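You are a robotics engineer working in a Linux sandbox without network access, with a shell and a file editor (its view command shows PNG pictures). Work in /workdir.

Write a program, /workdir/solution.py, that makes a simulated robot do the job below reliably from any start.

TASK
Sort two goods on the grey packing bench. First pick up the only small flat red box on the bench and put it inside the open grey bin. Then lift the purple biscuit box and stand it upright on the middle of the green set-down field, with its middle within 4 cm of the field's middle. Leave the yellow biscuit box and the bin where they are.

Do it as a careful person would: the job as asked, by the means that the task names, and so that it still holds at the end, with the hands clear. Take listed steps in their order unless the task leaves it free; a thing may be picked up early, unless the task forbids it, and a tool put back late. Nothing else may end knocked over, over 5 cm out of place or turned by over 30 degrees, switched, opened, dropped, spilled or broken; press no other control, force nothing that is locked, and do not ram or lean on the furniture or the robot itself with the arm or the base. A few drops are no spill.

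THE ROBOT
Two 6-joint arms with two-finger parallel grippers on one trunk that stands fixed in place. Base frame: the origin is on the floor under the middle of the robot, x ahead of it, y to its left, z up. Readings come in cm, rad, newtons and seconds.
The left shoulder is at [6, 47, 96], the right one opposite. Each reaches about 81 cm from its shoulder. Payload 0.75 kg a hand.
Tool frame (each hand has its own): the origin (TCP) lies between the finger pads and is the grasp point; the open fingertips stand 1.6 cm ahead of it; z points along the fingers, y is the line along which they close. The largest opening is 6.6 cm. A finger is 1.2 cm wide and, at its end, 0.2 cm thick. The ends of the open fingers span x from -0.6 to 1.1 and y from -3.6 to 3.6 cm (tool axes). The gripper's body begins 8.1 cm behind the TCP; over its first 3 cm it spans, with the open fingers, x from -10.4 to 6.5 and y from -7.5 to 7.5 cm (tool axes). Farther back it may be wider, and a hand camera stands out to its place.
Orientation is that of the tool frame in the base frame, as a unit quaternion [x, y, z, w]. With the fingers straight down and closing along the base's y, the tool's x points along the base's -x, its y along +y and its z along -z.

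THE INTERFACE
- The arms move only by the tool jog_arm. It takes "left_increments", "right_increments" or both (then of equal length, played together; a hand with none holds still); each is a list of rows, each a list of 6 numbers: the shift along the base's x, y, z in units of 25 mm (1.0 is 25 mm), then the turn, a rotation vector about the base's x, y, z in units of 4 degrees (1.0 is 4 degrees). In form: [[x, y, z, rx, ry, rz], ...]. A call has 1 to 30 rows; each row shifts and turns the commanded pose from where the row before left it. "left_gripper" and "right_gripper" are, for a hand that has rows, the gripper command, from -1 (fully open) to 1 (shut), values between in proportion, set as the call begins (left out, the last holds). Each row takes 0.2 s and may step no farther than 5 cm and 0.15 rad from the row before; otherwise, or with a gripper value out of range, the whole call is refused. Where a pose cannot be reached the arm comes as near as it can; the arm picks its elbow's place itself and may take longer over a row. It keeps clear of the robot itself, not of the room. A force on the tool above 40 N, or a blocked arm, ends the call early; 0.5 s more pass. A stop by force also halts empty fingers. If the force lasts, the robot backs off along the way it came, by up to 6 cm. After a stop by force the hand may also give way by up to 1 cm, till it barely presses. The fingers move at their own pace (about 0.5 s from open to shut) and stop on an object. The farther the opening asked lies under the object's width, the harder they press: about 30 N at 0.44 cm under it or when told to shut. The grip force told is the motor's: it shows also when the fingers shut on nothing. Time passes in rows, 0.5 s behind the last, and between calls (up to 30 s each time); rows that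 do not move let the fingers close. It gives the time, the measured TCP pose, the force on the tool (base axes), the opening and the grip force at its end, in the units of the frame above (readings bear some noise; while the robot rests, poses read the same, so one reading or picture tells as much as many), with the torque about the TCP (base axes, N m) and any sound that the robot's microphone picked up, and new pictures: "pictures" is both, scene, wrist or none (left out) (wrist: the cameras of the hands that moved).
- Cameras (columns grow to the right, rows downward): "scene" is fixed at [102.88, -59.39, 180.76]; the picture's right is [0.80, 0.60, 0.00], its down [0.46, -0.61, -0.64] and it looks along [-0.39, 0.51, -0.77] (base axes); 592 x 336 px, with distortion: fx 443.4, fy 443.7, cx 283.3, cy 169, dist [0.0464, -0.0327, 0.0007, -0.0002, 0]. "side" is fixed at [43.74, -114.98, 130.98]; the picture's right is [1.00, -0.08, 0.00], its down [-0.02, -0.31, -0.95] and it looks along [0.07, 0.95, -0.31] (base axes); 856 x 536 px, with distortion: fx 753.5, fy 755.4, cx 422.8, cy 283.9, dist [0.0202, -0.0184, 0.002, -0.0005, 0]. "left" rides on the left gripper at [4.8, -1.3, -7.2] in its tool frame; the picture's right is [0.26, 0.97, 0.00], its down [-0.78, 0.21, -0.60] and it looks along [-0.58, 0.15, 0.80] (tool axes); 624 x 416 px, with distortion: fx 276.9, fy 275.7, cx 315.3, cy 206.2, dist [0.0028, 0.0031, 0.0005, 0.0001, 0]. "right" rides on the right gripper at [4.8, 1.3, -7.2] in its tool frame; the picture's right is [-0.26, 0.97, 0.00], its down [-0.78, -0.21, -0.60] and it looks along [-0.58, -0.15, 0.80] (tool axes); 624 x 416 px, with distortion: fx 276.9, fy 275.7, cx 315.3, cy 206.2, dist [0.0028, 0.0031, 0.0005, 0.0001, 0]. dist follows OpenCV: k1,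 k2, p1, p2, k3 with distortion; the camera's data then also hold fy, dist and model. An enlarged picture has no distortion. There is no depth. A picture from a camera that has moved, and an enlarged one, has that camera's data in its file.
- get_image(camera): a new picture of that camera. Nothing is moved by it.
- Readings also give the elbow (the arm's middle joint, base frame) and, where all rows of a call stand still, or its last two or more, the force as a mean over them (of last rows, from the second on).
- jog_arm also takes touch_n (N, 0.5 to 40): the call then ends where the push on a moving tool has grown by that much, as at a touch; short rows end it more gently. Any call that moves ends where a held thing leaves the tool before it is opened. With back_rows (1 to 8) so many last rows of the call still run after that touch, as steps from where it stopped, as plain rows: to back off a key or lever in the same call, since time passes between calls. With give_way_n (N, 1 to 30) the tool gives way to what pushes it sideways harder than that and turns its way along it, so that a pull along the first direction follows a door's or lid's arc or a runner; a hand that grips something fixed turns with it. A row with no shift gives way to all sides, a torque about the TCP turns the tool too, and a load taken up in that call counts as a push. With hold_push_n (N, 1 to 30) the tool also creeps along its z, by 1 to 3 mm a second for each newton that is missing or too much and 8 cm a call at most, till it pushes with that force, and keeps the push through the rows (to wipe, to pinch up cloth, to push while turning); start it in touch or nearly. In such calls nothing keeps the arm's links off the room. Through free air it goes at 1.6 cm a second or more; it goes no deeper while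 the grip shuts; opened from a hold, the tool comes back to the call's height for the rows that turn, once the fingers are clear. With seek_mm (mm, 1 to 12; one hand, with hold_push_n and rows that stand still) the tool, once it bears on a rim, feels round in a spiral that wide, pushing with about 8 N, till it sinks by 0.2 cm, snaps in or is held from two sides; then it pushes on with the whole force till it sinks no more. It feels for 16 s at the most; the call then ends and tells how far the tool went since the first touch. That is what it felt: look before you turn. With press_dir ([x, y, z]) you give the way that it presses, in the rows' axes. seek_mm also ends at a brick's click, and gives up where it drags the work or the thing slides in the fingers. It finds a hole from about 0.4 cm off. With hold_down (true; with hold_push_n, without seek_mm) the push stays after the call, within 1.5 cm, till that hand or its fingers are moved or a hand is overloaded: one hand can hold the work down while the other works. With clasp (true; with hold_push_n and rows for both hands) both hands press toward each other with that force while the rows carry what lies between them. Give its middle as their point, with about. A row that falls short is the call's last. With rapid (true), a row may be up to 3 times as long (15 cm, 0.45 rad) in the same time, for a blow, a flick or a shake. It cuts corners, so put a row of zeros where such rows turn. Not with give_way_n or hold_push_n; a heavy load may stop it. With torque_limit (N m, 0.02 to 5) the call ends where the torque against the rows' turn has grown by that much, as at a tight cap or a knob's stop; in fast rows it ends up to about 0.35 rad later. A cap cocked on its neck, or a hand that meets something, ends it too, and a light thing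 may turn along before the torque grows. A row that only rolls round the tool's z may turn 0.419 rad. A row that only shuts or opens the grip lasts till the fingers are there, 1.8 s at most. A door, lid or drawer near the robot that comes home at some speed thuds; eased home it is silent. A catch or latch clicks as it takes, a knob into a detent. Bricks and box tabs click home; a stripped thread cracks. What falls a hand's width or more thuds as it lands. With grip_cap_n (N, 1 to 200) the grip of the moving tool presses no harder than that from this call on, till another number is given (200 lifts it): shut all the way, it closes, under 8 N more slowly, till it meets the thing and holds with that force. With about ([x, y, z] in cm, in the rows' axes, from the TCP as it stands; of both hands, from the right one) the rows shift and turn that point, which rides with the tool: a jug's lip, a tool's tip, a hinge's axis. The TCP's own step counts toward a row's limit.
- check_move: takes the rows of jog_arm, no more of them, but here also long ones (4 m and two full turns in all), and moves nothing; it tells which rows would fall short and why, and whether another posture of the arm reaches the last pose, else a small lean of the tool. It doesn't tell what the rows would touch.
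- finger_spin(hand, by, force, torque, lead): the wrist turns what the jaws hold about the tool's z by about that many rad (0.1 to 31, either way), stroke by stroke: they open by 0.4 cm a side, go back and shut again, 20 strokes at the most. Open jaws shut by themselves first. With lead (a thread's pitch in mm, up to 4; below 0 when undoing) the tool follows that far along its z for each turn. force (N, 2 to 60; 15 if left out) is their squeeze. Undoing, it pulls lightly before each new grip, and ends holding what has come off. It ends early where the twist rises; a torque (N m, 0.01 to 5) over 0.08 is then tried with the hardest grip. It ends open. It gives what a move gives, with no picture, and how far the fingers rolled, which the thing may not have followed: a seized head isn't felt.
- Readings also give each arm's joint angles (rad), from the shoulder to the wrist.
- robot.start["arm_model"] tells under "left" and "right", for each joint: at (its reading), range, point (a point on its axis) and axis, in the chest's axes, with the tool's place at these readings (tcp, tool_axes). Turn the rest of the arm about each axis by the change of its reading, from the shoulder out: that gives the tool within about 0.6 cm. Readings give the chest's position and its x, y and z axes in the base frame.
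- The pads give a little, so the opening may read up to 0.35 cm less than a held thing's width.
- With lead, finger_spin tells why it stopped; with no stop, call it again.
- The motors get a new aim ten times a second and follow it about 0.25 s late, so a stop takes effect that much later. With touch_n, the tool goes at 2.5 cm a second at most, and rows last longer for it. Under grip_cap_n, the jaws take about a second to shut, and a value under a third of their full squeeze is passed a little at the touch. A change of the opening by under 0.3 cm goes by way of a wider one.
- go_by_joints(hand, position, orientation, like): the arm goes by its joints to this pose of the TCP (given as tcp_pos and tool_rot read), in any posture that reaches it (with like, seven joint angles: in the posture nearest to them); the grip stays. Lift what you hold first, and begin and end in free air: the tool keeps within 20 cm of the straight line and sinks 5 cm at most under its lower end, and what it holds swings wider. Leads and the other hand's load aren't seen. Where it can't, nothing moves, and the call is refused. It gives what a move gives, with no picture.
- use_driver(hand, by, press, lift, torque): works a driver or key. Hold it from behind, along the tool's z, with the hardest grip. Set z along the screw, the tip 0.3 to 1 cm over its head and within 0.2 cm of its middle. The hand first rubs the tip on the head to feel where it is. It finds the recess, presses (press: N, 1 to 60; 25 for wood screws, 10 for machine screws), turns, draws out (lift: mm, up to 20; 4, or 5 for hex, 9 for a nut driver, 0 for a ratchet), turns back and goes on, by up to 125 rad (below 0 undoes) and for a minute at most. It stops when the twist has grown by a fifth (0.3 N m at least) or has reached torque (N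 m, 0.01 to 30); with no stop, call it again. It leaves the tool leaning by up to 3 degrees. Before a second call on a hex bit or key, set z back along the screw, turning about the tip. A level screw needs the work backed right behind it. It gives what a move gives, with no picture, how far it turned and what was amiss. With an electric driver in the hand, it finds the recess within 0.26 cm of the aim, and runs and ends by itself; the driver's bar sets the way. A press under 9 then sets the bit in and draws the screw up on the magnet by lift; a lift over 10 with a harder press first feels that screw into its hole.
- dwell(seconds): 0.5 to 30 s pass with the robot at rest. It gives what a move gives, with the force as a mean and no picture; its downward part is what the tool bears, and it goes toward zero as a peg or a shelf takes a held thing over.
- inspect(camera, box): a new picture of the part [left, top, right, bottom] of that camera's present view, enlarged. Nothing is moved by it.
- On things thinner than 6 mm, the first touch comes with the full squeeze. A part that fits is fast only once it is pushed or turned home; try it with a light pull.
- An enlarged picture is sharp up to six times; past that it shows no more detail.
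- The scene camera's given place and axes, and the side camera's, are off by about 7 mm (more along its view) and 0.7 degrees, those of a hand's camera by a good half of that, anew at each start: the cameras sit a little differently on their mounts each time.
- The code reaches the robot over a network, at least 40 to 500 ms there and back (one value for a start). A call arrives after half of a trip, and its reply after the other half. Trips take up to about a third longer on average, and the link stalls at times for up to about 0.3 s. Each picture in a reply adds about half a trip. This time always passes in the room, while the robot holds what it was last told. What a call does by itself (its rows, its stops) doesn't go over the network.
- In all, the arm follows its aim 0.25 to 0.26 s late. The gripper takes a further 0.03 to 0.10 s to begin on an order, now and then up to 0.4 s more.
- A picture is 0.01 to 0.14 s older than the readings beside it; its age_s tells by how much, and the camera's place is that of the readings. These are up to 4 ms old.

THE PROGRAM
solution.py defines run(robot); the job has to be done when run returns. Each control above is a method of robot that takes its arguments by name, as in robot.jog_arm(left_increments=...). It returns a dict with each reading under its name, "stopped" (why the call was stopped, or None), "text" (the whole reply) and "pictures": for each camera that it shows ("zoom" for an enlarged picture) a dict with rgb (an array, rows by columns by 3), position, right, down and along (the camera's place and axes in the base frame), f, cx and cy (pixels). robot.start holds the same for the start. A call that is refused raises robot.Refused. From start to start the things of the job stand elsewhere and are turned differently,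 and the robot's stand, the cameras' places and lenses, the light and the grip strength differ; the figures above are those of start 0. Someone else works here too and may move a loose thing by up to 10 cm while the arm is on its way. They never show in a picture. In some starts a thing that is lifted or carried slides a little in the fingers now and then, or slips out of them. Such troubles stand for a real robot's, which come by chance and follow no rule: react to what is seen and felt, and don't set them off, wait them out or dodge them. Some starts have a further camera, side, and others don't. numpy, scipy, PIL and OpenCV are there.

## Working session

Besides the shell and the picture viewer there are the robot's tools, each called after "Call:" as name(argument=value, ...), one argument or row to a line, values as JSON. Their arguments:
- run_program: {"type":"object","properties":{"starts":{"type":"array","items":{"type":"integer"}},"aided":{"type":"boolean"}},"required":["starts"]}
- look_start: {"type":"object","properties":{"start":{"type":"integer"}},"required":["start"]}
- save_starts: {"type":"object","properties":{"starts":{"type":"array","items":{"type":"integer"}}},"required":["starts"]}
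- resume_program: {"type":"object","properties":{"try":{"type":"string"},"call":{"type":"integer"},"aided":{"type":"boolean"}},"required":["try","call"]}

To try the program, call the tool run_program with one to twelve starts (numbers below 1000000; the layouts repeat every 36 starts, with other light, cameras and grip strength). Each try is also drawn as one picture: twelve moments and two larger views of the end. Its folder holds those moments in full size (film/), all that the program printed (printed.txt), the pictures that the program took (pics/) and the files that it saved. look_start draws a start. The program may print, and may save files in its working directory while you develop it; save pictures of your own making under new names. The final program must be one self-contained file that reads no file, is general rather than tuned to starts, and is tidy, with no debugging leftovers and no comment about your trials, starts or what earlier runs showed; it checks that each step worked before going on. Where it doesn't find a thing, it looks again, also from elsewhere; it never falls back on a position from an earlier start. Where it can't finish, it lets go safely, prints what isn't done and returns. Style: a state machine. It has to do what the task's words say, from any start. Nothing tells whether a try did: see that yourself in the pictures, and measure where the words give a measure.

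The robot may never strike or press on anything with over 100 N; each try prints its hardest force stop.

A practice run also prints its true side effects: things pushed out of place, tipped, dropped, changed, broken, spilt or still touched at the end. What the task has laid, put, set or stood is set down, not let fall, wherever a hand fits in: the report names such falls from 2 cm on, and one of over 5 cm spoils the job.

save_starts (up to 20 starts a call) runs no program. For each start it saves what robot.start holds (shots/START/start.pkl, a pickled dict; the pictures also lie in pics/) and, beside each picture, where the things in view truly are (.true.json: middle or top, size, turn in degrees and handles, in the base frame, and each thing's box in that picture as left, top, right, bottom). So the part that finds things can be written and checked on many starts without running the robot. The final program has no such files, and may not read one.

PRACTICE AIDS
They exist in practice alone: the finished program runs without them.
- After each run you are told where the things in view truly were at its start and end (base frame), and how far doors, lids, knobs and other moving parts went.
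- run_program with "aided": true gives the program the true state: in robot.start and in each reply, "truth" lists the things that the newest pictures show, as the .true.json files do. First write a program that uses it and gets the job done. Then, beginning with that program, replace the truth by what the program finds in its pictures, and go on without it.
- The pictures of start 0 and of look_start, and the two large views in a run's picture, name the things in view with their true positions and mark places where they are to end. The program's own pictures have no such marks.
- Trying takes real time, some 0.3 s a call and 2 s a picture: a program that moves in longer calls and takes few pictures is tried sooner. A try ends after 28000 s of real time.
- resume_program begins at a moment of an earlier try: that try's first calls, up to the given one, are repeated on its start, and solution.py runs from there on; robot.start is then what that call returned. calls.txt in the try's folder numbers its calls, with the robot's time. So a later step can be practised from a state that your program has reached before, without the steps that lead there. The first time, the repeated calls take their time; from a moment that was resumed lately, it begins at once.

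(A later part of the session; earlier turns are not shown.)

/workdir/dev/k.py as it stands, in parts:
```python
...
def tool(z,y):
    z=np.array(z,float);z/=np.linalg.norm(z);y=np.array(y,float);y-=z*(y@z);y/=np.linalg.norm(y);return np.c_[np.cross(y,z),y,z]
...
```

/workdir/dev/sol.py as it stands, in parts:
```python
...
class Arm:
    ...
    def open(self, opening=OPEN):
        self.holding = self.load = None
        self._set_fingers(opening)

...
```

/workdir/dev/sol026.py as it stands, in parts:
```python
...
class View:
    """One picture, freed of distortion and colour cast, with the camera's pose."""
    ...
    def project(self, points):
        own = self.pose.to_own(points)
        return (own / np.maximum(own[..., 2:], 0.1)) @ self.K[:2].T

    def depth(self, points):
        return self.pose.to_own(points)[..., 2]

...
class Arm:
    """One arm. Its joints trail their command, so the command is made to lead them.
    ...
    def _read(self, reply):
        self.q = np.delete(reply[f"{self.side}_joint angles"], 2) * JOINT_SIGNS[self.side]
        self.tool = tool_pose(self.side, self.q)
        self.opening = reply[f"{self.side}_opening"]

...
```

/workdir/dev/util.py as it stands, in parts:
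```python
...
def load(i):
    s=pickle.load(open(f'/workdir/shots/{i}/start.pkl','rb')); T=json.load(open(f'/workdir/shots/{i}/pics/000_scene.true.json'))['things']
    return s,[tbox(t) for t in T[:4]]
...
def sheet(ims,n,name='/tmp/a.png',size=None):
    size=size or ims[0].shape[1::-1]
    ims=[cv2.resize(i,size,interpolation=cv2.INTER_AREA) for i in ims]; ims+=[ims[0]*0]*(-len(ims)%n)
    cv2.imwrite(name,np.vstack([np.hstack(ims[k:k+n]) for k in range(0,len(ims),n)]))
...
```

Call:
run_program(
  starts=[1008,1009,1011,1012,1014,1016,1019,1020,1023,1024,1032,1043],
)

```text
start 1008: the program ran to its end; ended at 395 s after 252 calls; force stops 0; side effects: none; picture: runs/026_start1008/film.png
truly, at the start (base frame, cm): small red box middle [52.2, -5.9, 88.5], turned 88.0 degrees; grey order bin middle [70.7, 23.5, 81.2], turned 169.0 degrees; biscuit box middle [52.2, -5.9, 82.0], turned -2.0 degrees; green set-down field top [64.5, -13.0, 76.5], turned -90.0 degrees
truly, at the end (base frame, cm): small red box middle [70.4, 22.2, 78.0], turned -101.0 degrees; grey order bin middle [70.7, 23.5, 81.2], turned 169.0 degrees; biscuit box middle [64.1, -11.8, 82.0], turned 17.0 degrees; green set-down field top [64.5, -13.0, 76.5], turned -90.0 degrees
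truly, parts that move: start button slides from 0 (shut) to 5 (open) mm: -0 at the start, -0 to -0 on the way, -0 at the end; shipping box lid turns from 0 (shut) to 112 (open) degrees: -0 at the start, -0 to -0 on the way, -0 at the end; stop button slides from 0 (shut) to 5 (open) mm: -0 at the start, -0 to -0 on the way, -0 at the end; jog button slides from 0 (shut) to 5 (open) mm: -0 at the start, -0 to -0 on the way, -0 at the end; main switch turns from 0 (shut) to 90 (open) degrees: 90 at the start, 90 to 90 on the way, 90 at the end; reset button slides from 0 (shut) to 5 (open) mm: -0 at the start, -0 to -0 on the way, -0 at the end; lane selector turns from -60 (shut) to 60 (open) degrees: -60 at the start, -60 to -60 on the way, -60 at the end; emergency stop knob slides from 0 (shut) to 13 (open) mm: 0 at the start, 0 to 0 on the way, 0 at the end
grip_biscuit: the purple box is no longer where the right hand saw it
stand_biscuit: the box does not come to rest where it should
stand_biscuit: the box does not come to rest where it should
stand_biscuit: the box does not come to rest where it should
stand_biscuit: the box does not come to rest where it should
stand_biscuit: the box does not come to rest where it should
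stand_biscuit: the right arm was stopped: stopped in row 9 (right hand): the held thing left the tool; the commanded pose is now the measured one
The red box is in the bin and the purple box stands on the field.

start 1009: the program ran to its end; ended at 208 s after 123 calls; force stops 0; side effects: none; picture: runs/026_start1009/film.png
truly, at the start (base frame, cm): small red box middle [47.1, -20.8, 88.5], turned -131.0 degrees; grey order bin middle [47.9, 9.3, 81.2], turned 175.0 degrees; biscuit box middle [47.1, -20.8, 82.0], turned 139.0 degrees; green set-down field top [59.5, -18.0, 76.5], turned -90.0 degrees
truly, at the end (base frame, cm): small red box middle [47.9, 9.8, 78.0], turned -98.0 degrees; grey order bin middle [47.9, 9.3, 81.2], turned 176.0 degrees; biscuit box middle [59.7, -18.9, 82.0], turned -179.0 degrees; green set-down field top [59.5, -18.0, 76.5], turned -90.0 degrees
truly, parts that move: start button slides from 0 (shut) to 5 (open) mm: -0 at the start, -0 to -0 on the way, -0 at the end; stop button slides from 0 (shut) to 5 (open) mm: -0 at the start, -0 to -0 on the way, -0 at the end; jog button slides from 0 (shut) to 5 (open) mm: -0 at the start, -0 to -0 on the way, -0 at the end; shipping box lid turns from 0 (shut) to 112 (open) degrees: -0 at the start, -0 to -0 on the way, -0 at the end; main switch turns from 0 (shut) to 90 (open) degrees: 90 at the start, 90 to 90 on the way, 90 at the end; reset button slides from 0 (shut) to 5 (open) mm: -0 at the start, -0 to -0 on the way, -0 at the end; lane selector turns from -60 (shut) to 60 (open) degrees: -60 at the start, -60 to -60 on the way, -60 at the end
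The red box is in the bin and the purple box stands on the field.

start 1011: the program ran to its end; ended at 239 s after 128 calls; force stops 0; side effects: none; picture: runs/026_start1011/film.png
truly, at the start (base frame, cm): small red box middle [48.0, -2.4, 88.5], turned -81.0 degrees; grey order bin middle [49.9, 22.5, 81.2], turned 27.0 degrees; biscuit box middle [48.0, -2.4, 82.0], turned -171.0 degrees; green set-down field top [59.5, -23.0, 76.5], turned -90.0 degrees
truly, at the end (base frame, cm): small red box middle [49.9, 22.2, 78.0], turned -59.0 degrees; grey order bin middle [49.9, 22.5, 81.2], turned 27.0 degrees; biscuit box middle [57.9, -23.7, 82.0], turned 180.0 degrees; green set-down field top [59.5, -23.0, 76.5], turned -90.0 degrees; biscuit box middle [57.0, 57.7, 82.0], turned -84.0 degrees
truly, parts that move: shipping box lid turns from 0 (shut) to 112 (open) degrees: -0 at the start, -0 to -0 on the way, -0 at the end; start button slides from 0 (shut) to 5 (open) mm: -0 at the start, -0 to -0 on the way, -0 at the end; stop button slides from 0 (shut) to 5 (open) mm: -0 at the start, -0 to -0 on the way, -0 at the end; main switch turns from 0 (shut) to 90 (open) degrees: 90 at the start, 90 to 90 on the way, 90 at the end; jog button slides from 0 (shut) to 5 (open) mm: -0 at the start, -0 to -0 on the way, -0 at the end; lane selector turns from -60 (shut) to 60 (open) degrees: -60 at the start, -60 to -60 on the way, -60 at the end; reset button slides from 0 (shut) to 5 (open) mm: -0 at the start, -0 to -0 on the way, -0 at the end
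The red box is in the bin and the purple box stands on the field.

start 1012: the program ran to its end; ended at 201 s after 128 calls; force stops 0; side effects: none; picture: runs/026_start1012/film.png
truly, at the start (base frame, cm): small red box middle [33.8, -18.0, 88.5], turned -41.0 degrees; grey order bin middle [42.3, 13.2, 81.2], turned 162.0 degrees; biscuit box middle [33.8, -18.0, 82.0], turned -131.0 degrees; green set-down field top [59.5, -23.0, 76.5], turned -90.0 degrees
truly, at the end (base frame, cm): small red box middle [42.2, 12.1, 78.0], turned -112.0 degrees; grey order bin middle [42.3, 13.2, 81.2], turned 162.0 degrees; biscuit box middle [59.9, -22.8, 82.0], turned -175.0 degrees; green set-down field top [59.5, -23.0, 76.5], turned -90.0 degrees; biscuit box middle [57.0, 48.9, 82.0], turned -84.0 degrees
truly, parts that move: start button slides from 0 (shut) to 5 (open) mm: -0 at the start, -0 to -0 on the way, -0 at the end; shipping box lid turns from 0 (shut) to 112 (open) degrees: -0 at the start, -0 to -0 on the way, -0 at the end; stop button slides from 0 (shut) to 5 (open) mm: -0 at the start, -0 to -0 on the way, -0 at the end; jog button slides from 0 (shut) to 5 (open) mm: -0 at the start, -0 to -0 on the way, -0 at the end; main switch turns from 0 (shut) to 90 (open) degrees: 90 at the start, 90 to 90 on the way, 90 at the end; reset button slides from 0 (shut) to 5 (open) mm: -0 at the start, -0 to -0 on the way, -0 at the end; lane selector turns from -60 (shut) to 60 (open) degrees: -60 at the start, -60 to -60 on the way, -60 at the end
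The red box is in the bin and the purple box stands on the field.

start 1014: the program ran to its end; ended at 212 s after 129 calls; force stops 0; side effects: none; picture: runs/026_start1014/film.png
truly, at the start (base frame, cm): small red box middle [27.2, -20.0, 88.5], turned -114.0 degrees; grey order bin middle [34.5, 16.1, 81.2], turned 85.0 degrees; biscuit box middle [27.2, -20.0, 82.0], turned 156.0 degrees; green set-down field top [54.5, -13.0, 76.5], turned -90.0 degrees; stop button middle [69.0, -40.0, 82.9], slid to -0.0 (shut 0.0, open 0.5); start button middle [69.0, -33.8, 82.9], slid to -0.0 (shut 0.0, open 0.5); jog button middle [69.0, -46.2, 82.9], slid to -0.0 (shut 0.0, open 0.5); reset button middle [69.0, -52.4, 82.9], slid to -0.0 (shut 0.0, open 0.5); emergency stop knob middle [69.0, -62.2, 84.8], slid to 0.0 (shut 0.0, open 1.3); main switch middle [77.0, -34.6, 83.2], turned to 90.0 degrees (shut 0.0, open 90.0); lane selector middle [77.0, -44.0, 83.2], turned to -60.0 degrees (shut -60.0, open 60.0)
truly, at the end (base frame, cm): small red box middle [31.5, 16.4, 78.0], turned 179.0 degrees; grey order bin middle [34.5, 16.1, 81.2], turned 85.0 degrees; biscuit box middle [54.0, -13.9, 82.0], turned 74.0 degrees; green set-down field top [54.5, -13.0, 76.5], turned -90.0 degrees; biscuit box middle [48.1, 54.0, 82.0], turned -84.0 degrees
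truly, parts that move: stop button slides from 0 (shut) to 5 (open) mm: -0 at the start, -0 to -0 on the way, -0 at the end; start button slides from 0 (shut) to 5 (open) mm: -0 at the start, -0 to -0 on the way, -0 at the end; jog button slides from 0 (shut) to 5 (open) mm: -0 at the start, -0 to -0 on the way, -0 at the end; reset button slides from 0 (shut) to 5 (open) mm: -0 at the start, -0 to -0 on the way, -0 at the end; emergency stop knob slides from 0 (shut) to 13 (open) mm: 0 at the start, 0 to 0 on the way, 0 at the end; main switch turns from 0 (shut) to 90 (open) degrees: 90 at the start, 90 to 90 on the way, 90 at the end; lane selector turns from -60 (shut) to 60 (open) degrees: -60 at the start, -60 to -60 on the way, -60 at the end; shipping box lid turns from 0 (shut) to 112 (open) degrees: -0 at the start, -0 to -0 on the way, -0 at the end
grip_biscuit: the purple box is no longer where the right hand saw it
The red box is in the bin and the purple box stands on the field.

start 1016: the program ran to its end; ended at 224 s after 124 calls; force stops 0; side effects: none; picture: runs/026_start1016/film.png
truly, at the start (base frame, cm): small red box middle [34.1, -24.7, 88.5], turned -175.0 degrees; grey order bin middle [47.6, 10.8, 81.2], turned -3.0 degrees; biscuit box middle [34.1, -24.7, 82.0], turned 95.0 degrees; green set-down field top [59.5, -13.0, 76.5], turned -90.0 degrees
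truly, at the end (base frame, cm): small red box middle [48.0, 14.0, 78.0], turned 87.0 degrees; grey order bin middle [47.6, 10.8, 81.2], turned -3.0 degrees; biscuit box middle [59.6, -14.0, 82.0], turned -179.0 degrees; green set-down field top [59.5, -13.0, 76.5], turned -90.0 degrees; biscuit box middle [57.0, 44.3, 82.0], turned -84.0 degrees
truly, parts that move: start button slides from 0 (shut) to 5 (open) mm: -0 at the start, -0 to -0 on the way, -0 at the end; stop button slides from 0 (shut) to 5 (open) mm: -0 at the start, -0 to -0 on the way, -0 at the end; jog button slides from 0 (shut) to 5 (open) mm: -0 at the start, -0 to -0 on the way, -0 at the end; reset button slides from 0 (shut) to 5 (open) mm: -0 at the start, -0 to -0 on the way, -0 at the end; main switch turns from 0 (shut) to 90 (open) degrees: 90 at the start, 90 to 90 on the way, 90 at the end; lane selector turns from -60 (shut) to 60 (open) degrees: -60 at the start, -60 to -60 on the way, -60 at the end; emergency stop knob slides from 0 (shut) to 13 (open) mm: 0 at the start, 0 to 0 on the way, 0 at the end; shipping box lid turns from 0 (shut) to 112 (open) degrees: -0 at the start, -0 to -0 on the way, -0 at the end
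The red box is in the bin and the purple box stands on the field.

start 1019: the program ran to its end; ended at 238 s after 129 calls; force stops 0; side effects: none; picture: runs/026_start1019/film.png
truly, at the start (base frame, cm): small red box middle [29.3, -6.7, 88.5], turned -11.0 degrees; grey order bin middle [36.1, 16.2, 81.2], turned 92.0 degrees; biscuit box middle [29.3, -6.7, 82.0], turned -101.0 degrees; green set-down field top [54.5, -13.0, 76.5], turned -90.0 degrees
truly, at the end (base frame, cm): small red box middle [36.8, 15.5, 78.0], turned 8.0 degrees; grey order bin middle [36.1, 16.2, 81.2], turned 92.0 degrees; biscuit box middle [54.2, -13.5, 82.0], turned -118.0 degrees; biscuit box middle [47.0, 54.0, 82.0], turned -84.0 degrees
truly, parts that move: shipping box lid turns from 0 (shut) to 112 (open) degrees: -0 at the start, -0 to -0 on the way, -0 at the end; start button slides from 0 (shut) to 5 (open) mm: -0 at the start, -0 to -0 on the way, -0 at the end; stop button slides from 0 (shut) to 5 (open) mm: -0 at the start, -0 to -0 on the way, -0 at the end; main switch turns from 0 (shut) to 90 (open) degrees: 90 at the start, 90 to 90 on the way, 90 at the end; jog button slides from 0 (shut) to 5 (open) mm: -0 at the start, -0 to -0 on the way, -0 at the end; lane selector turns from -60 (shut) to 60 (open) degrees: -60 at the start, -60 to -60 on the way, -60 at the end; reset button slides from 0 (shut) to 5 (open) mm: -0 at the start, -0 to -0 on the way, -0 at the end; direction selector turns from -45 (shut) to 45 (open) degrees: 45 at the start, 45 to 45 on the way, 45 at the end
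The red box is in the bin and the purple box stands on the field.

start 1020: the program ran to its end; ended at 224 s after 119 calls; force stops 0; side effects: none; picture: runs/026_start1020/film.png
truly, at the start (base frame, cm): small red box middle [37.3, -16.2, 88.5], turned -69.0 degrees; grey order bin middle [59.1, 19.4, 81.2], turned -19.0 degrees; biscuit box middle [37.3, -16.2, 82.0], turned -159.0 degrees; green set-down field top [64.5, -18.0, 76.5], turned -90.0 degrees
truly, at the end (base frame, cm): small red box middle [58.7, 18.4, 78.0], turned 68.0 degrees; grey order bin middle [59.1, 19.4, 81.2], turned -19.0 degrees; biscuit box middle [64.3, -17.1, 82.0], turned 180.0 degrees; green set-down field top [64.5, -18.0, 76.5], turned -90.0 degrees; biscuit box middle [56.0, 49.0, 82.0], turned -84.0 degrees
truly, parts that move: start button slides from 0 (shut) to 5 (open) mm: -0 at the start, -0 to -0 on the way, -0 at the end; stop button slides from 0 (shut) to 5 (open) mm: -0 at the start, -0 to -0 on the way, -0 at the end; jog button slides from 0 (shut) to 5 (open) mm: -0 at the start, -0 to -0 on the way, -0 at the end; shipping box lid turns from 0 (shut) to 112 (open) degrees: -0 at the start, -0 to -0 on the way, -0 at the end; main switch turns from 0 (shut) to 90 (open) degrees: 90 at the start, 90 to 90 on the way, 90 at the end; lane selector turns from -60 (shut) to 60 (open) degrees: -60 at the start, -60 to -60 on the way, -60 at the end; reset button slides from 0 (shut) to 5 (open) mm: -0 at the start, -0 to -0 on the way, -0 at the end
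The red box is in the bin and the purple box stands on the field.

start 1023: the program ran to its end; ended at 301 s after 149 calls; force stops 0; side effects: biscuit box was let fall 3 cm into its place; picture: runs/026_start1023/film.png
truly, at the start (base frame, cm): small red box middle [41.7, -8.0, 88.5], turned -176.0 degrees; grey order bin middle [44.3, 33.6, 81.2], turned -131.0 degrees; biscuit box middle [41.7, -8.0, 82.0], turned 94.0 degrees; green set-down field top [59.5, -18.0, 76.5], turned -90.0 degrees
truly, at the end (base frame, cm): small red box middle [44.7, 32.8, 78.0], turned -42.0 degrees; grey order bin middle [44.3, 33.6, 81.2], turned -131.0 degrees; biscuit box middle [58.9, -18.4, 82.0], turned 71.0 degrees; green set-down field top [59.5, -18.0, 76.5], turned -90.0 degrees; biscuit box middle [57.0, 61.9, 82.0], turned -84.0 degrees
truly, parts that move: shipping box lid turns from 0 (shut) to 112 (open) degrees: -0 at the start, -0 to -0 on the way, -0 at the end; start button slides from 0 (shut) to 5 (open) mm: -0 at the start, -0 to -0 on the way, -0 at the end; stop button slides from 0 (shut) to 5 (open) mm: -0 at the start, -0 to -0 on the way, -0 at the end; jog button slides from 0 (shut) to 5 (open) mm: -0 at the start, -0 to -0 on the way, -0 at the end; main switch turns from 0 (shut) to 90 (open) degrees: 90 at the start, 90 to 90 on the way, 90 at the end; reset button slides from 0 (shut) to 5 (open) mm: -0 at the start, -0 to -0 on the way, -0 at the end
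grip_biscuit: the right arm was stopped: stopped in row 8 (right hand): the held thing left the tool; the commanded pose is now the measured one
grip_biscuit: the purple box is no longer where the right hand saw it
The red box is in the bin and the purple box stands on the field.

start 1024: the program ran to its end; ended at 245 s after 128 calls; force stops 0; side effects: none; picture: runs/026_start1024/film.png
truly, at the start (base frame, cm): small red box middle [27.7, -13.3, 88.5], turned 30.0 degrees; grey order bin middle [44.8, 26.2, 81.2], turned -135.0 degrees; biscuit box middle [27.7, -13.3, 82.0], turned -60.0 degrees; green set-down field top [54.5, -18.0, 76.5], turned -90.0 degrees; shipping box lid middle [74.2, -18.0, 85.3], turned to -0.0 degrees (shut 0.0, open 112.0); start button middle [69.0, -38.8, 82.9], slid to -0.0 (shut 0.0, open 0.5)
truly, at the end (base frame, cm): small red box middle [49.0, 25.5, 78.0], turned 138.0 degrees; grey order bin middle [44.8, 26.2, 81.2], turned -135.0 degrees; biscuit box middle [55.0, -17.9, 82.0], turned 6.0 degrees; green set-down field top [54.5, -18.0, 76.5], turned -90.0 degrees; biscuit box middle [52.0, 58.4, 82.0], turned -84.0 degrees
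truly, parts that move: shipping box lid turns from 0 (shut) to 112 (open) degrees: -0 at the start, -0 to -0 on the way, -0 at the end; start button slides from 0 (shut) to 5 (open) mm: -0 at the start, -0 to -0 on the way, -0 at the end; check scale tare button slides from 0 (shut) to 2 (open) mm: -0 at the start, -0 to -0 on the way, -0 at the end; stop button slides from 0 (shut) to 5 (open) mm: -0 at the start, -0 to -0 on the way, -0 at the end; main switch turns from 0 (shut) to 90 (open) degrees: 90 at the start, 90 to 90 on the way, 90 at the end; jog button slides from 0 (shut) to 5 (open) mm: -0 at the start, -0 to -0 on the way, -0 at the end; lane selector turns from -60 (shut) to 60 (open) degrees: -60 at the start, -60 to -60 on the way, -60 at the end; reset button slides from 0 (shut) to 5 (open) mm: -0 at the start, -0 to -0 on the way, -0 at the end
grip_biscuit: the purple box is no longer where the right hand saw it
The red box is in the bin and the purple box stands on the field.

start 1032: the program ran to its end; ended at 198 s after 103 calls; force stops 0; side effects: none; picture: runs/026_start1032/film.png
truly, at the start (base frame, cm): small red box middle [40.7, -8.8, 88.5], turned 122.0 degrees; grey order bin middle [45.2, 17.3, 81.2], turned -160.0 degrees; biscuit box middle [40.7, -8.8, 82.0], turned 33.0 degrees; green set-down field top [59.5, -18.0, 76.5], turned -90.0 degrees
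truly, at the end (base frame, cm): small red box middle [45.5, 17.2, 78.0], turned 107.0 degrees; grey order bin middle [45.2, 17.3, 81.2], turned -160.0 degrees; biscuit box middle [59.6, -18.1, 82.0], turned 0.0 degrees; green set-down field top [59.5, -18.0, 76.5], turned -90.0 degrees; biscuit box middle [53.6, 49.0, 82.0], turned -84.0 degrees
truly, parts that move: shipping box lid turns from 0 (shut) to 112 (open) degrees: -0 at the start, -0 to -0 on the way, -0 at the end; start button slides from 0 (shut) to 5 (open) mm: -0 at the start, -0 to -0 on the way, -0 at the end; stop button slides from 0 (shut) to 5 (open) mm: -0 at the start, -0 to -0 on the way, -0 at the end; main switch turns from 0 (shut) to 90 (open) degrees: 90 at the start, 90 to 90 on the way, 90 at the end; jog button slides from 0 (shut) to 5 (open) mm: -0 at the start, -0 to -0 on the way, -0 at the end; lane selector turns from -60 (shut) to 60 (open) degrees: -60 at the start, -60 to -60 on the way, -60 at the end; reset button slides from 0 (shut) to 5 (open) mm: -0 at the start, -0 to -0 on the way, -0 at the end
The red box is in the bin and the purple box stands on the field.

start 1043: the program ran to its end; ended at 253 s after 128 calls; force stops 0; side effects: none; picture: runs/026_start1043/film.png
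truly, at the start (base frame, cm): small red box middle [33.9, -5.7, 88.5], turned -26.0 degrees; grey order bin middle [39.0, 16.4, 81.2], turned 77.0 degrees; biscuit box middle [33.9, -5.7, 82.0], turned -116.0 degrees; green set-down field top [54.5, -13.0, 76.5], turned -90.0 degrees
truly, at the end (base frame, cm): small red box middle [40.2, 15.7, 78.0], turned -19.0 degrees; grey order bin middle [39.0, 16.4, 81.2], turned 77.0 degrees; biscuit box middle [54.6, -13.4, 82.0], turned -122.0 degrees; green set-down field top [54.5, -13.0, 76.5], turned -90.0 degrees; biscuit box middle [47.5, 54.0, 82.0], turned -84.0 degrees
truly, parts that move: start button slides from 0 (shut) to 5 (open) mm: -0 at the start, -0 to -0 on the way, -0 at the end; shipping box lid turns from 0 (shut) to 112 (open) degrees: -0 at the start, -0 to -0 on the way, -0 at the end; stop button slides from 0 (shut) to 5 (open) mm: -0 at the start, -0 to -0 on the way, -0 at the end; main switch turns from 0 (shut) to 90 (open) degrees: 90 at the start, 90 to 90 on the way, 90 at the end; jog button slides from 0 (shut) to 5 (open) mm: -0 at the start, -0 to -0 on the way, -0 at the end; lane selector turns from -60 (shut) to 60 (open) degrees: -60 at the start, -60 to -60 on the way, -60 at the end; reset button slides from 0 (shut) to 5 (open) mm: -0 at the start, -0 to -0 on the way, -0 at the end
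The red box is in the bin and the purple box stands on the field.
```

View /workdir/runs/026_start1008/film.png

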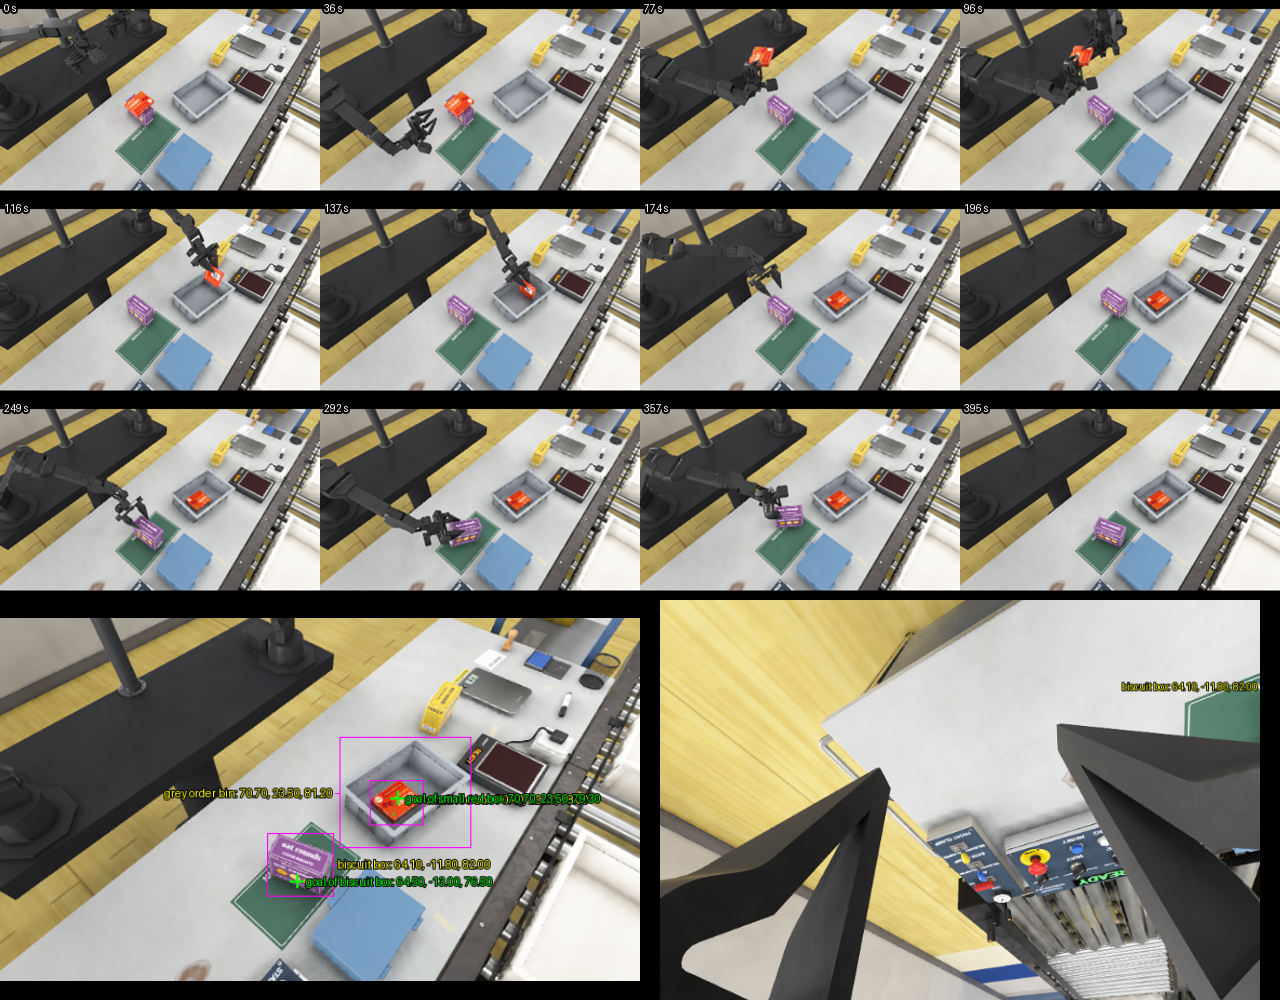

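```bash
cd /workdir && sed -n '125,165p' runs/026_start1008/calls.txt | cut -c1-170; ls runs/026_start1008/pics | tail -50 | grep png | tr '\n' ' '; echo; tail -32 runs/026_start1023/calls.txt | cut -c1-170; ls runs/026_start1023/pics | grep png | tail -14 | tr '\n' ' '
```

```text
125 243.1 s jog_arm
126 244.0 s jog_arm
127 244.9 s jog_arm
128 245.8 s jog_arm
129 246.7 s jog_arm
130 247.5 s jog_arm
131 248.4 s jog_arm
132 249.3 s jog_arm
133 250.2 s jog_arm
134 251.3 s dwell
135 252.5 s dwell
136 252.7 s get_image
137 254.7 s jog_arm
138 255.7 s jog_arm
139 255.8 s get_image
140 256.2 s inspect
141 257.9 s jog_arm
142 258.9 s jog_arm
143 259.8 s jog_arm
144 260.7 s jog_arm
145 261.5 s jog_arm
146 262.5 s jog_arm
147 263.4 s jog_arm
148 264.2 s jog_arm
149 265.4 s dwell
150 266.6 s dwell
151 266.8 s get_image
152 268.6 s jog_arm
153 268.9 s get_image
154 269.2 s inspect
155 270.9 s jog_arm
156 271.7 s jog_arm
157 272.6 s jog_arm
158 273.5 s jog_arm
159 274.3 s jog_arm
160 275.2 s jog_arm
161 276.1 s jog_arm
162 277.1 s jog_arm
163 277.9 s jog_arm
164 279.1 s dwell
165 280.3 s dwell
174_right.png 176_right.png 177_zoom.png 190_right.png 196_right.png 197_zoom.png 208_right.png 214_right.png 215_zoom.png 225_right.png 237_left.png 238_right.png 239_scene.png 240_zoom.png 242_right.png 243_zoom.png 245_right.png 247_right.png 260_right.png 262_right.png 263_zoom.png 277_left.png 279_right.png 280_scene.png 281_zoom.png 
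118 252.1 s jog_arm
119 253.3 s jog_arm
120 254.4 s jog_arm
121 255.7 s jog_arm
122 256.9 s jog_arm
123 258.0 s jog_arm
124 259.1 s jog_arm
125 261.2 s jog_arm
126 263.2 s jog_arm
127 265.7 s jog_arm
128 266.1 s get_image
129 269.4 s jog_arm
130 269.8 s get_image
131 270.6 s inspect
132 273.3 s jog_arm
133 274.6 s jog_arm
134 276.0 s jog_arm
135 277.1 s jog_arm
136 278.8 s jog_arm
137 280.0 s jog_arm
138 281.1 s jog_arm
139 282.2 s jog_arm
140 283.6 s jog_arm
141 285.5 s jog_arm
142 286.6 s jog_arm
143 289.2 s jog_arm
144 293.3 s jog_arm
145 293.8 s get_image
146 299.1 s jog_arm
147 299.5 s get_image
148 300.2 s get_image
149 300.9 s inspect
123_right.png 124_scene.png 125_zoom.png 128_right.png 129_zoom.png 134_right.png 139_right.png 152_right.png 154_right.png 155_zoom.png 170_left.png 173_right.png 174_scene.png 175_zoom.png 
```

```bash
cd /workdir/dev && ls ../runs/026_start1008/pics | grep png | tr '\n' ' ' | cut -c250-700; sed -n '104,124p' ../runs/026_start1008/calls.txt | tr '\n' ';'; python - <<'EOF'
from util import *
import os
def im(p):
    a=cv2.imread(p); a=cv2.resize(a,(400,280),interpolation=cv2.INTER_AREA); cv2.putText(a,p.split('/')[-3][-4:]+' '+os.path.basename(p),(4,16),0,0.55,(0,255,0),2); return a
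d='/workdir/runs/026_start1008/pics/'; fs=sorted(glob.glob(d+'*.png')); fs=[f for f in fs if 118<=int(os.path.basename(f)[:3])<=160]
print([os.path.basename(f) for f in fs])
e='/workdir/runs/026_start1023/pics/'
sheet([im(f) for f in fs[-9:]]+[im(e+n) for n in ('152_right.png','154_right.png','155_zoom.png')],4)
EOF
```

```text
eft.png 050_scene.png 051_zoom.png 088_left.png 089_right.png 090_scene.png 091_zoom.png 094_right.png 095_zoom.png 100_right.png 108_left.png 109_right.png 110_scene.png 111_zoom.png 114_right.png 115_zoom.png 120_right.png 125_right.png 141_right.png 143_right.png 144_zoom.png 158_right.png 161_right.png 162_zoom.png 174_right.png 176_right.png 177_zoom.png 190_right.png 196_right.png 197_zoom.png 208_right.png 214_right.png 215_zoom.png 225_rig
104 220.0 s jog_arm;105 220.8 s jog_arm;106 221.0 s get_image;107 222.2 s jog_arm;108 223.1 s jog_arm;109 224.1 s jog_arm;110 224.9 s jog_arm;111 225.8 s jog_arm;112 226.7 s jog_arm;113 227.6 s jog_arm;114 228.5 s jog_arm;115 229.5 s jog_arm;116 230.3 s jog_arm;117 232.2 s jog_arm;118 233.8 s jog_arm;119 236.3 s jog_arm;120 236.5 s get_image;121 239.4 s jog_arm;122 239.6 s get_image;123 240.0 s inspect;124 242.1 s jog_arm;['120_right.png', '125_right.png', '141_right.png', '143_right.png', '144_zoom.png', '158_right.png']
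```

View /tmp/a.png

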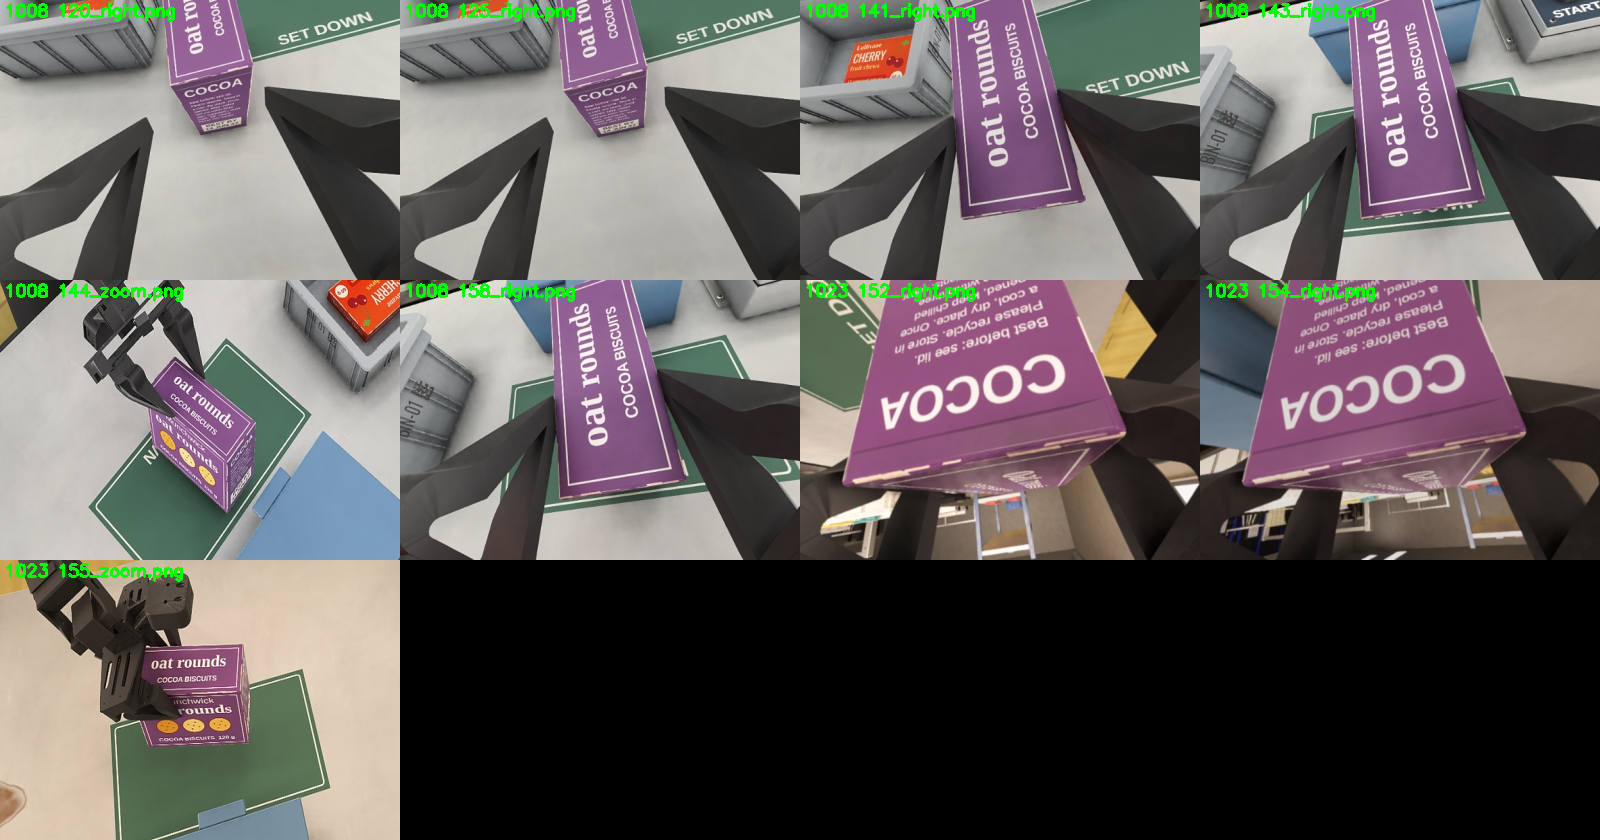

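```bash
cd /workdir && cat dev/sol026.py > solution.py && cat >> solution.py <<'EOF'

def run(robot):
    np.set_printoptions(precision=2, suppress=True)
    s = robot.start
    arm = Arm(robot, "right")
    print("tcp", s["right_tcp_pos"], "z", arm.tool.R[:, 2], "q", arm.q, "F", s["right_ft_force"], "T", s["right_wrist_torque"], "o", arm.opening)
    for cam in ("side", "scene"):
        v = View(robot.get_image(camera=cam)["pictures"][cam], np.ones(3, np.float32))
        c = v.project(arm.tool.p + [3, 0, -3]); r = v.K[0, 0] * 13 / v.depth(arm.tool.p)
        robot.inspect(camera=cam, box=np.clip([c - r, c + r], 0, [v.width, v.height]).astype(int).ravel().tolist())
    for k in range(6):
        r = robot.jog_arm(right_increments=[[0, 0, -0.24, 0, 0, 0]])
        arm._read(r); print(r["right_tcp_pos"], r["right_ft_force"], arm.q)
EOF
```

```text
(no output)
```

Call:
resume_program(
  try="026_start1023",
  call=139,
)

```text
start 1023: the program ran to its end; ended at 286 s after 10 calls; force stops 0; side effects: biscuit box is still touched; picture: runs/027_start1023/film.png
truly, at the start (base frame, cm): small red box middle [41.7, -8.0, 88.5], turned -176.0 degrees; grey order bin middle [44.3, 33.6, 81.2], turned -131.0 degrees; biscuit box middle [41.7, -8.0, 82.0], turned 94.0 degrees; green set-down field top [59.5, -18.0, 76.5], turned -90.0 degrees
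truly, at the end (base frame, cm): small red box middle [44.8, 32.7, 78.0], turned -42.0 degrees; grey order bin middle [44.3, 33.6, 81.2], turned -131.0 degrees; biscuit box middle [59.6, -18.7, 82.1], turned 74.0 degrees; shipping box lid middle [79.2, -18.0, 85.3], turned to -0.0 degrees (shut 0.0, open 112.0); shipping box middle [79.5, -18.0, 80.7], turned -90.0 degrees; start button middle [74.0, -38.8, 82.9], slid to -0.0 (shut 0.0, open 0.5); stop button middle [74.0, -45.0, 82.9], slid to -0.0 (shut 0.0, open 0.5); main switch middle [82.0, -39.6, 83.2], turned to 90.0 degrees (shut 0.0, open 90.0); jog button middle [74.0, -51.2, 82.9], slid to -0.0 (shut 0.0, open 0.5); biscuit box middle [57.0, 61.9, 82.0], turned -84.0 degrees
truly, parts that move: shipping box lid turns from 0 (shut) to 112 (open) degrees: -0 at the start, -0 to -0 on the way, -0 at the end; start button slides from 0 (shut) to 5 (open) mm: -0 at the start, -0 to -0 on the way, -0 at the end; stop button slides from 0 (shut) to 5 (open) mm: -0 at the start, -0 to -0 on the way, -0 at the end; jog button slides from 0 (shut) to 5 (open) mm: -0 at the start, -0 to -0 on the way, -0 at the end; main switch turns from 0 (shut) to 90 (open) degrees: 90 at the start, 90 to 90 on the way, 90 at the end; lane selector turns from -60 (shut) to 60 (open) degrees: -60 at the start, -60 to -60 on the way, -60 at the end
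tcp [58.91, -20.57, 87.26] z [ 0.12  0.47 -0.88] q [ 0.33  0.75  1.13  0.49  1.02 -1.18] F [5.9, 1.0, 5.1] T [-0.24, 0.38, 0.21] o 5.81
[58.81, -20.53, 86.69] [5.3, 1.3, 5.0] [ 0.33  0.75  1.15  0.5   1.   -1.2 ]
[58.79, -20.54, 86.05] [5.1, 1.3, 4.4] [ 0.33  0.76  1.16  0.5   0.99 -1.2 ]
[58.77, -20.55, 85.54] [5.2, 2.1, 5.2] [ 0.33  0.77  1.16  0.51  0.98 -1.21]
[58.83, -20.55, 84.89] [5.6, 1.2, 4.4] [ 0.33  0.78  1.17  0.51  0.97 -1.22]
[58.83, -20.53, 84.25] [0.9, -0.1, 4.9] [ 0.33  0.79  1.17  0.52  0.96 -1.23]
[58.91, -20.47, 84.08] [8.2, 3.1, 6.6] [ 0.33  0.79  1.18  0.53  0.95 -1.23]
```

Call:
resume_program(
  try="026_start1008",
  call=132,
)

```text
start 1008: the program ran to its end; ended at 253 s after 10 calls; force stops 0; side effects: biscuit box is still touched; picture: runs/028_start1008/film.png
truly, at the start (base frame, cm): small red box middle [52.2, -5.9, 88.5], turned 88.0 degrees; grey order bin middle [70.7, 23.5, 81.2], turned 169.0 degrees; biscuit box middle [52.2, -5.9, 82.0], turned -2.0 degrees; green set-down field top [64.5, -13.0, 76.5], turned -90.0 degrees
truly, at the end (base frame, cm): small red box middle [70.3, 22.2, 78.0], turned -101.0 degrees; grey order bin middle [70.7, 23.5, 81.2], turned 169.0 degrees; biscuit box middle [63.7, -12.4, 82.0], turned 1.0 degrees; green set-down field top [64.5, -13.0, 76.5], turned -90.0 degrees; shipping box lid middle [84.2, -13.0, 85.3], turned to -0.0 degrees (shut 0.0, open 112.0); shipping box middle [84.5, -13.0, 80.7], turned -90.0 degrees; start button middle [79.0, -33.8, 82.9], slid to -0.0 (shut 0.0, open 0.5); stop button middle [79.0, -40.0, 82.9], slid to -0.0 (shut 0.0, open 0.5); main switch middle [87.0, -34.6, 83.2], turned to 90.0 degrees (shut 0.0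, open 90.0); jog button middle [79.0, -46.2, 82.9], slid to -0.0 (shut 0.0, open 0.5); lane selector middle [87.0, -44.0, 83.2], turned to -60.0 degrees (shut -60.0, open 60.0); reset button middle [79.0, -52.4, 82.9], slid to -0.0 (shut 0.0, open 0.5)
truly, parts that move: start button slides from 0 (shut) to 5 (open) mm: -0 at the start, -0 to -0 on the way, -0 at the end; shipping box lid turns from 0 (shut) to 112 (open) degrees: -0 at the start, -0 to -0 on the way, -0 at the end; stop button slides from 0 (shut) to 5 (open) mm: -0 at the start, -0 to -0 on the way, -0 at the end; jog button slides from 0 (shut) to 5 (open) mm: -0 at the start, -0 to -0 on the way, -0 at the end; main switch turns from 0 (shut) to 90 (open) degrees: 90 at the start, 90 to 90 on the way, 90 at the end; reset button slides from 0 (shut) to 5 (open) mm: -0 at the start, -0 to -0 on the way, -0 at the end; lane selector turns from -60 (shut) to 60 (open) degrees: -60 at the start, -60 to -60 on the way, -60 at the end
tcp [60.35, -13.42, 88.02] z [ 0.86 -0.02 -0.5 ] q [ 0.74  0.75  1.38 -1.41  0.65 -1.31] F [-2.0, -6.1, 11.5] T [0.03, -0.09, 0.11] o 5.86
[60.43, -13.52, 87.82] [-3.9, -5.6, 13.2] [ 0.74  0.75  1.38 -1.41  0.65 -1.29]
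[60.49, -13.49, 87.7] [-4.6, -5.3, 15.6] [ 0.74  0.76  1.38 -1.43  0.65 -1.28]
[60.58, -13.44, 87.68] [-4.7, -6.7, 19.6] [ 0.74  0.76  1.38 -1.45  0.65 -1.26]
[60.64, -13.4, 87.67] [-10.6, -10.7, 23.0] [ 0.74  0.76  1.38 -1.46  0.65 -1.24]
[60.71, -13.35, 87.63] [-14.6, -13.6, 26.2] [ 0.74  0.77  1.38 -1.48  0.65 -1.22]
[60.81, -13.33, 87.61] [-17.3, -17.0, 27.8] [ 0.74  0.77  1.38 -1.5   0.65 -1.21]
```

```bash
cd /workdir/dev && python - <<'EOF'
from util import *
import os
np.set_printoptions(precision=2,suppress=True)
d='/workdir/runs/026_start1008/pics/'
def P(n):
    j=json.load(open(d+n+'.json')); j=dict(j); j['rgb']=cv2.imread(d+n+'.png')[...,::-1]; return j
print({k:v for k,v in P('141_right').items() if k!='rgb'})
s=pickle.load(open('/workdir/shots/0/start.pkl','rb'))
print([os.path.basename(f) for f in sorted(glob.glob(d+'*right.png'))])
EOF
```

```text
{'position': [47.78, 0.13, 98.03], 'right': [-0.2115, -0.945, -0.2497], 'down': [-0.9301, 0.2731, -0.2455], 'along': [0.3002, 0.1803, -0.9367], 'f': 276.9, 'cx': 315.3, 'cy': 206.2, 'fy': 275.7, 'dist': [0.0028, 0.0031, 0.0005, 0.0001, 0], 'model': 'radial', 'age_s': 0.102}
['000_right.png', '007_right.png', '012_right.png', '016_right.png', '024_right.png', '028_right.png', '089_right.png', '094_right.png', '100_right.png', '109_right.png', '114_right.png', '120_right.png', '125_right.png', '141_right.png', '143_right.png', '158_right.png', '161_right.png', '174_right.png', '176_right.png', '190_right.png', '196_right.png', '208_right.png', '214_right.png', '225_right.png', '238_right.png', '242_right.png', '245_right.png', '247_right.png', '260_right.png', '262_right.png', '279_right.png']
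```

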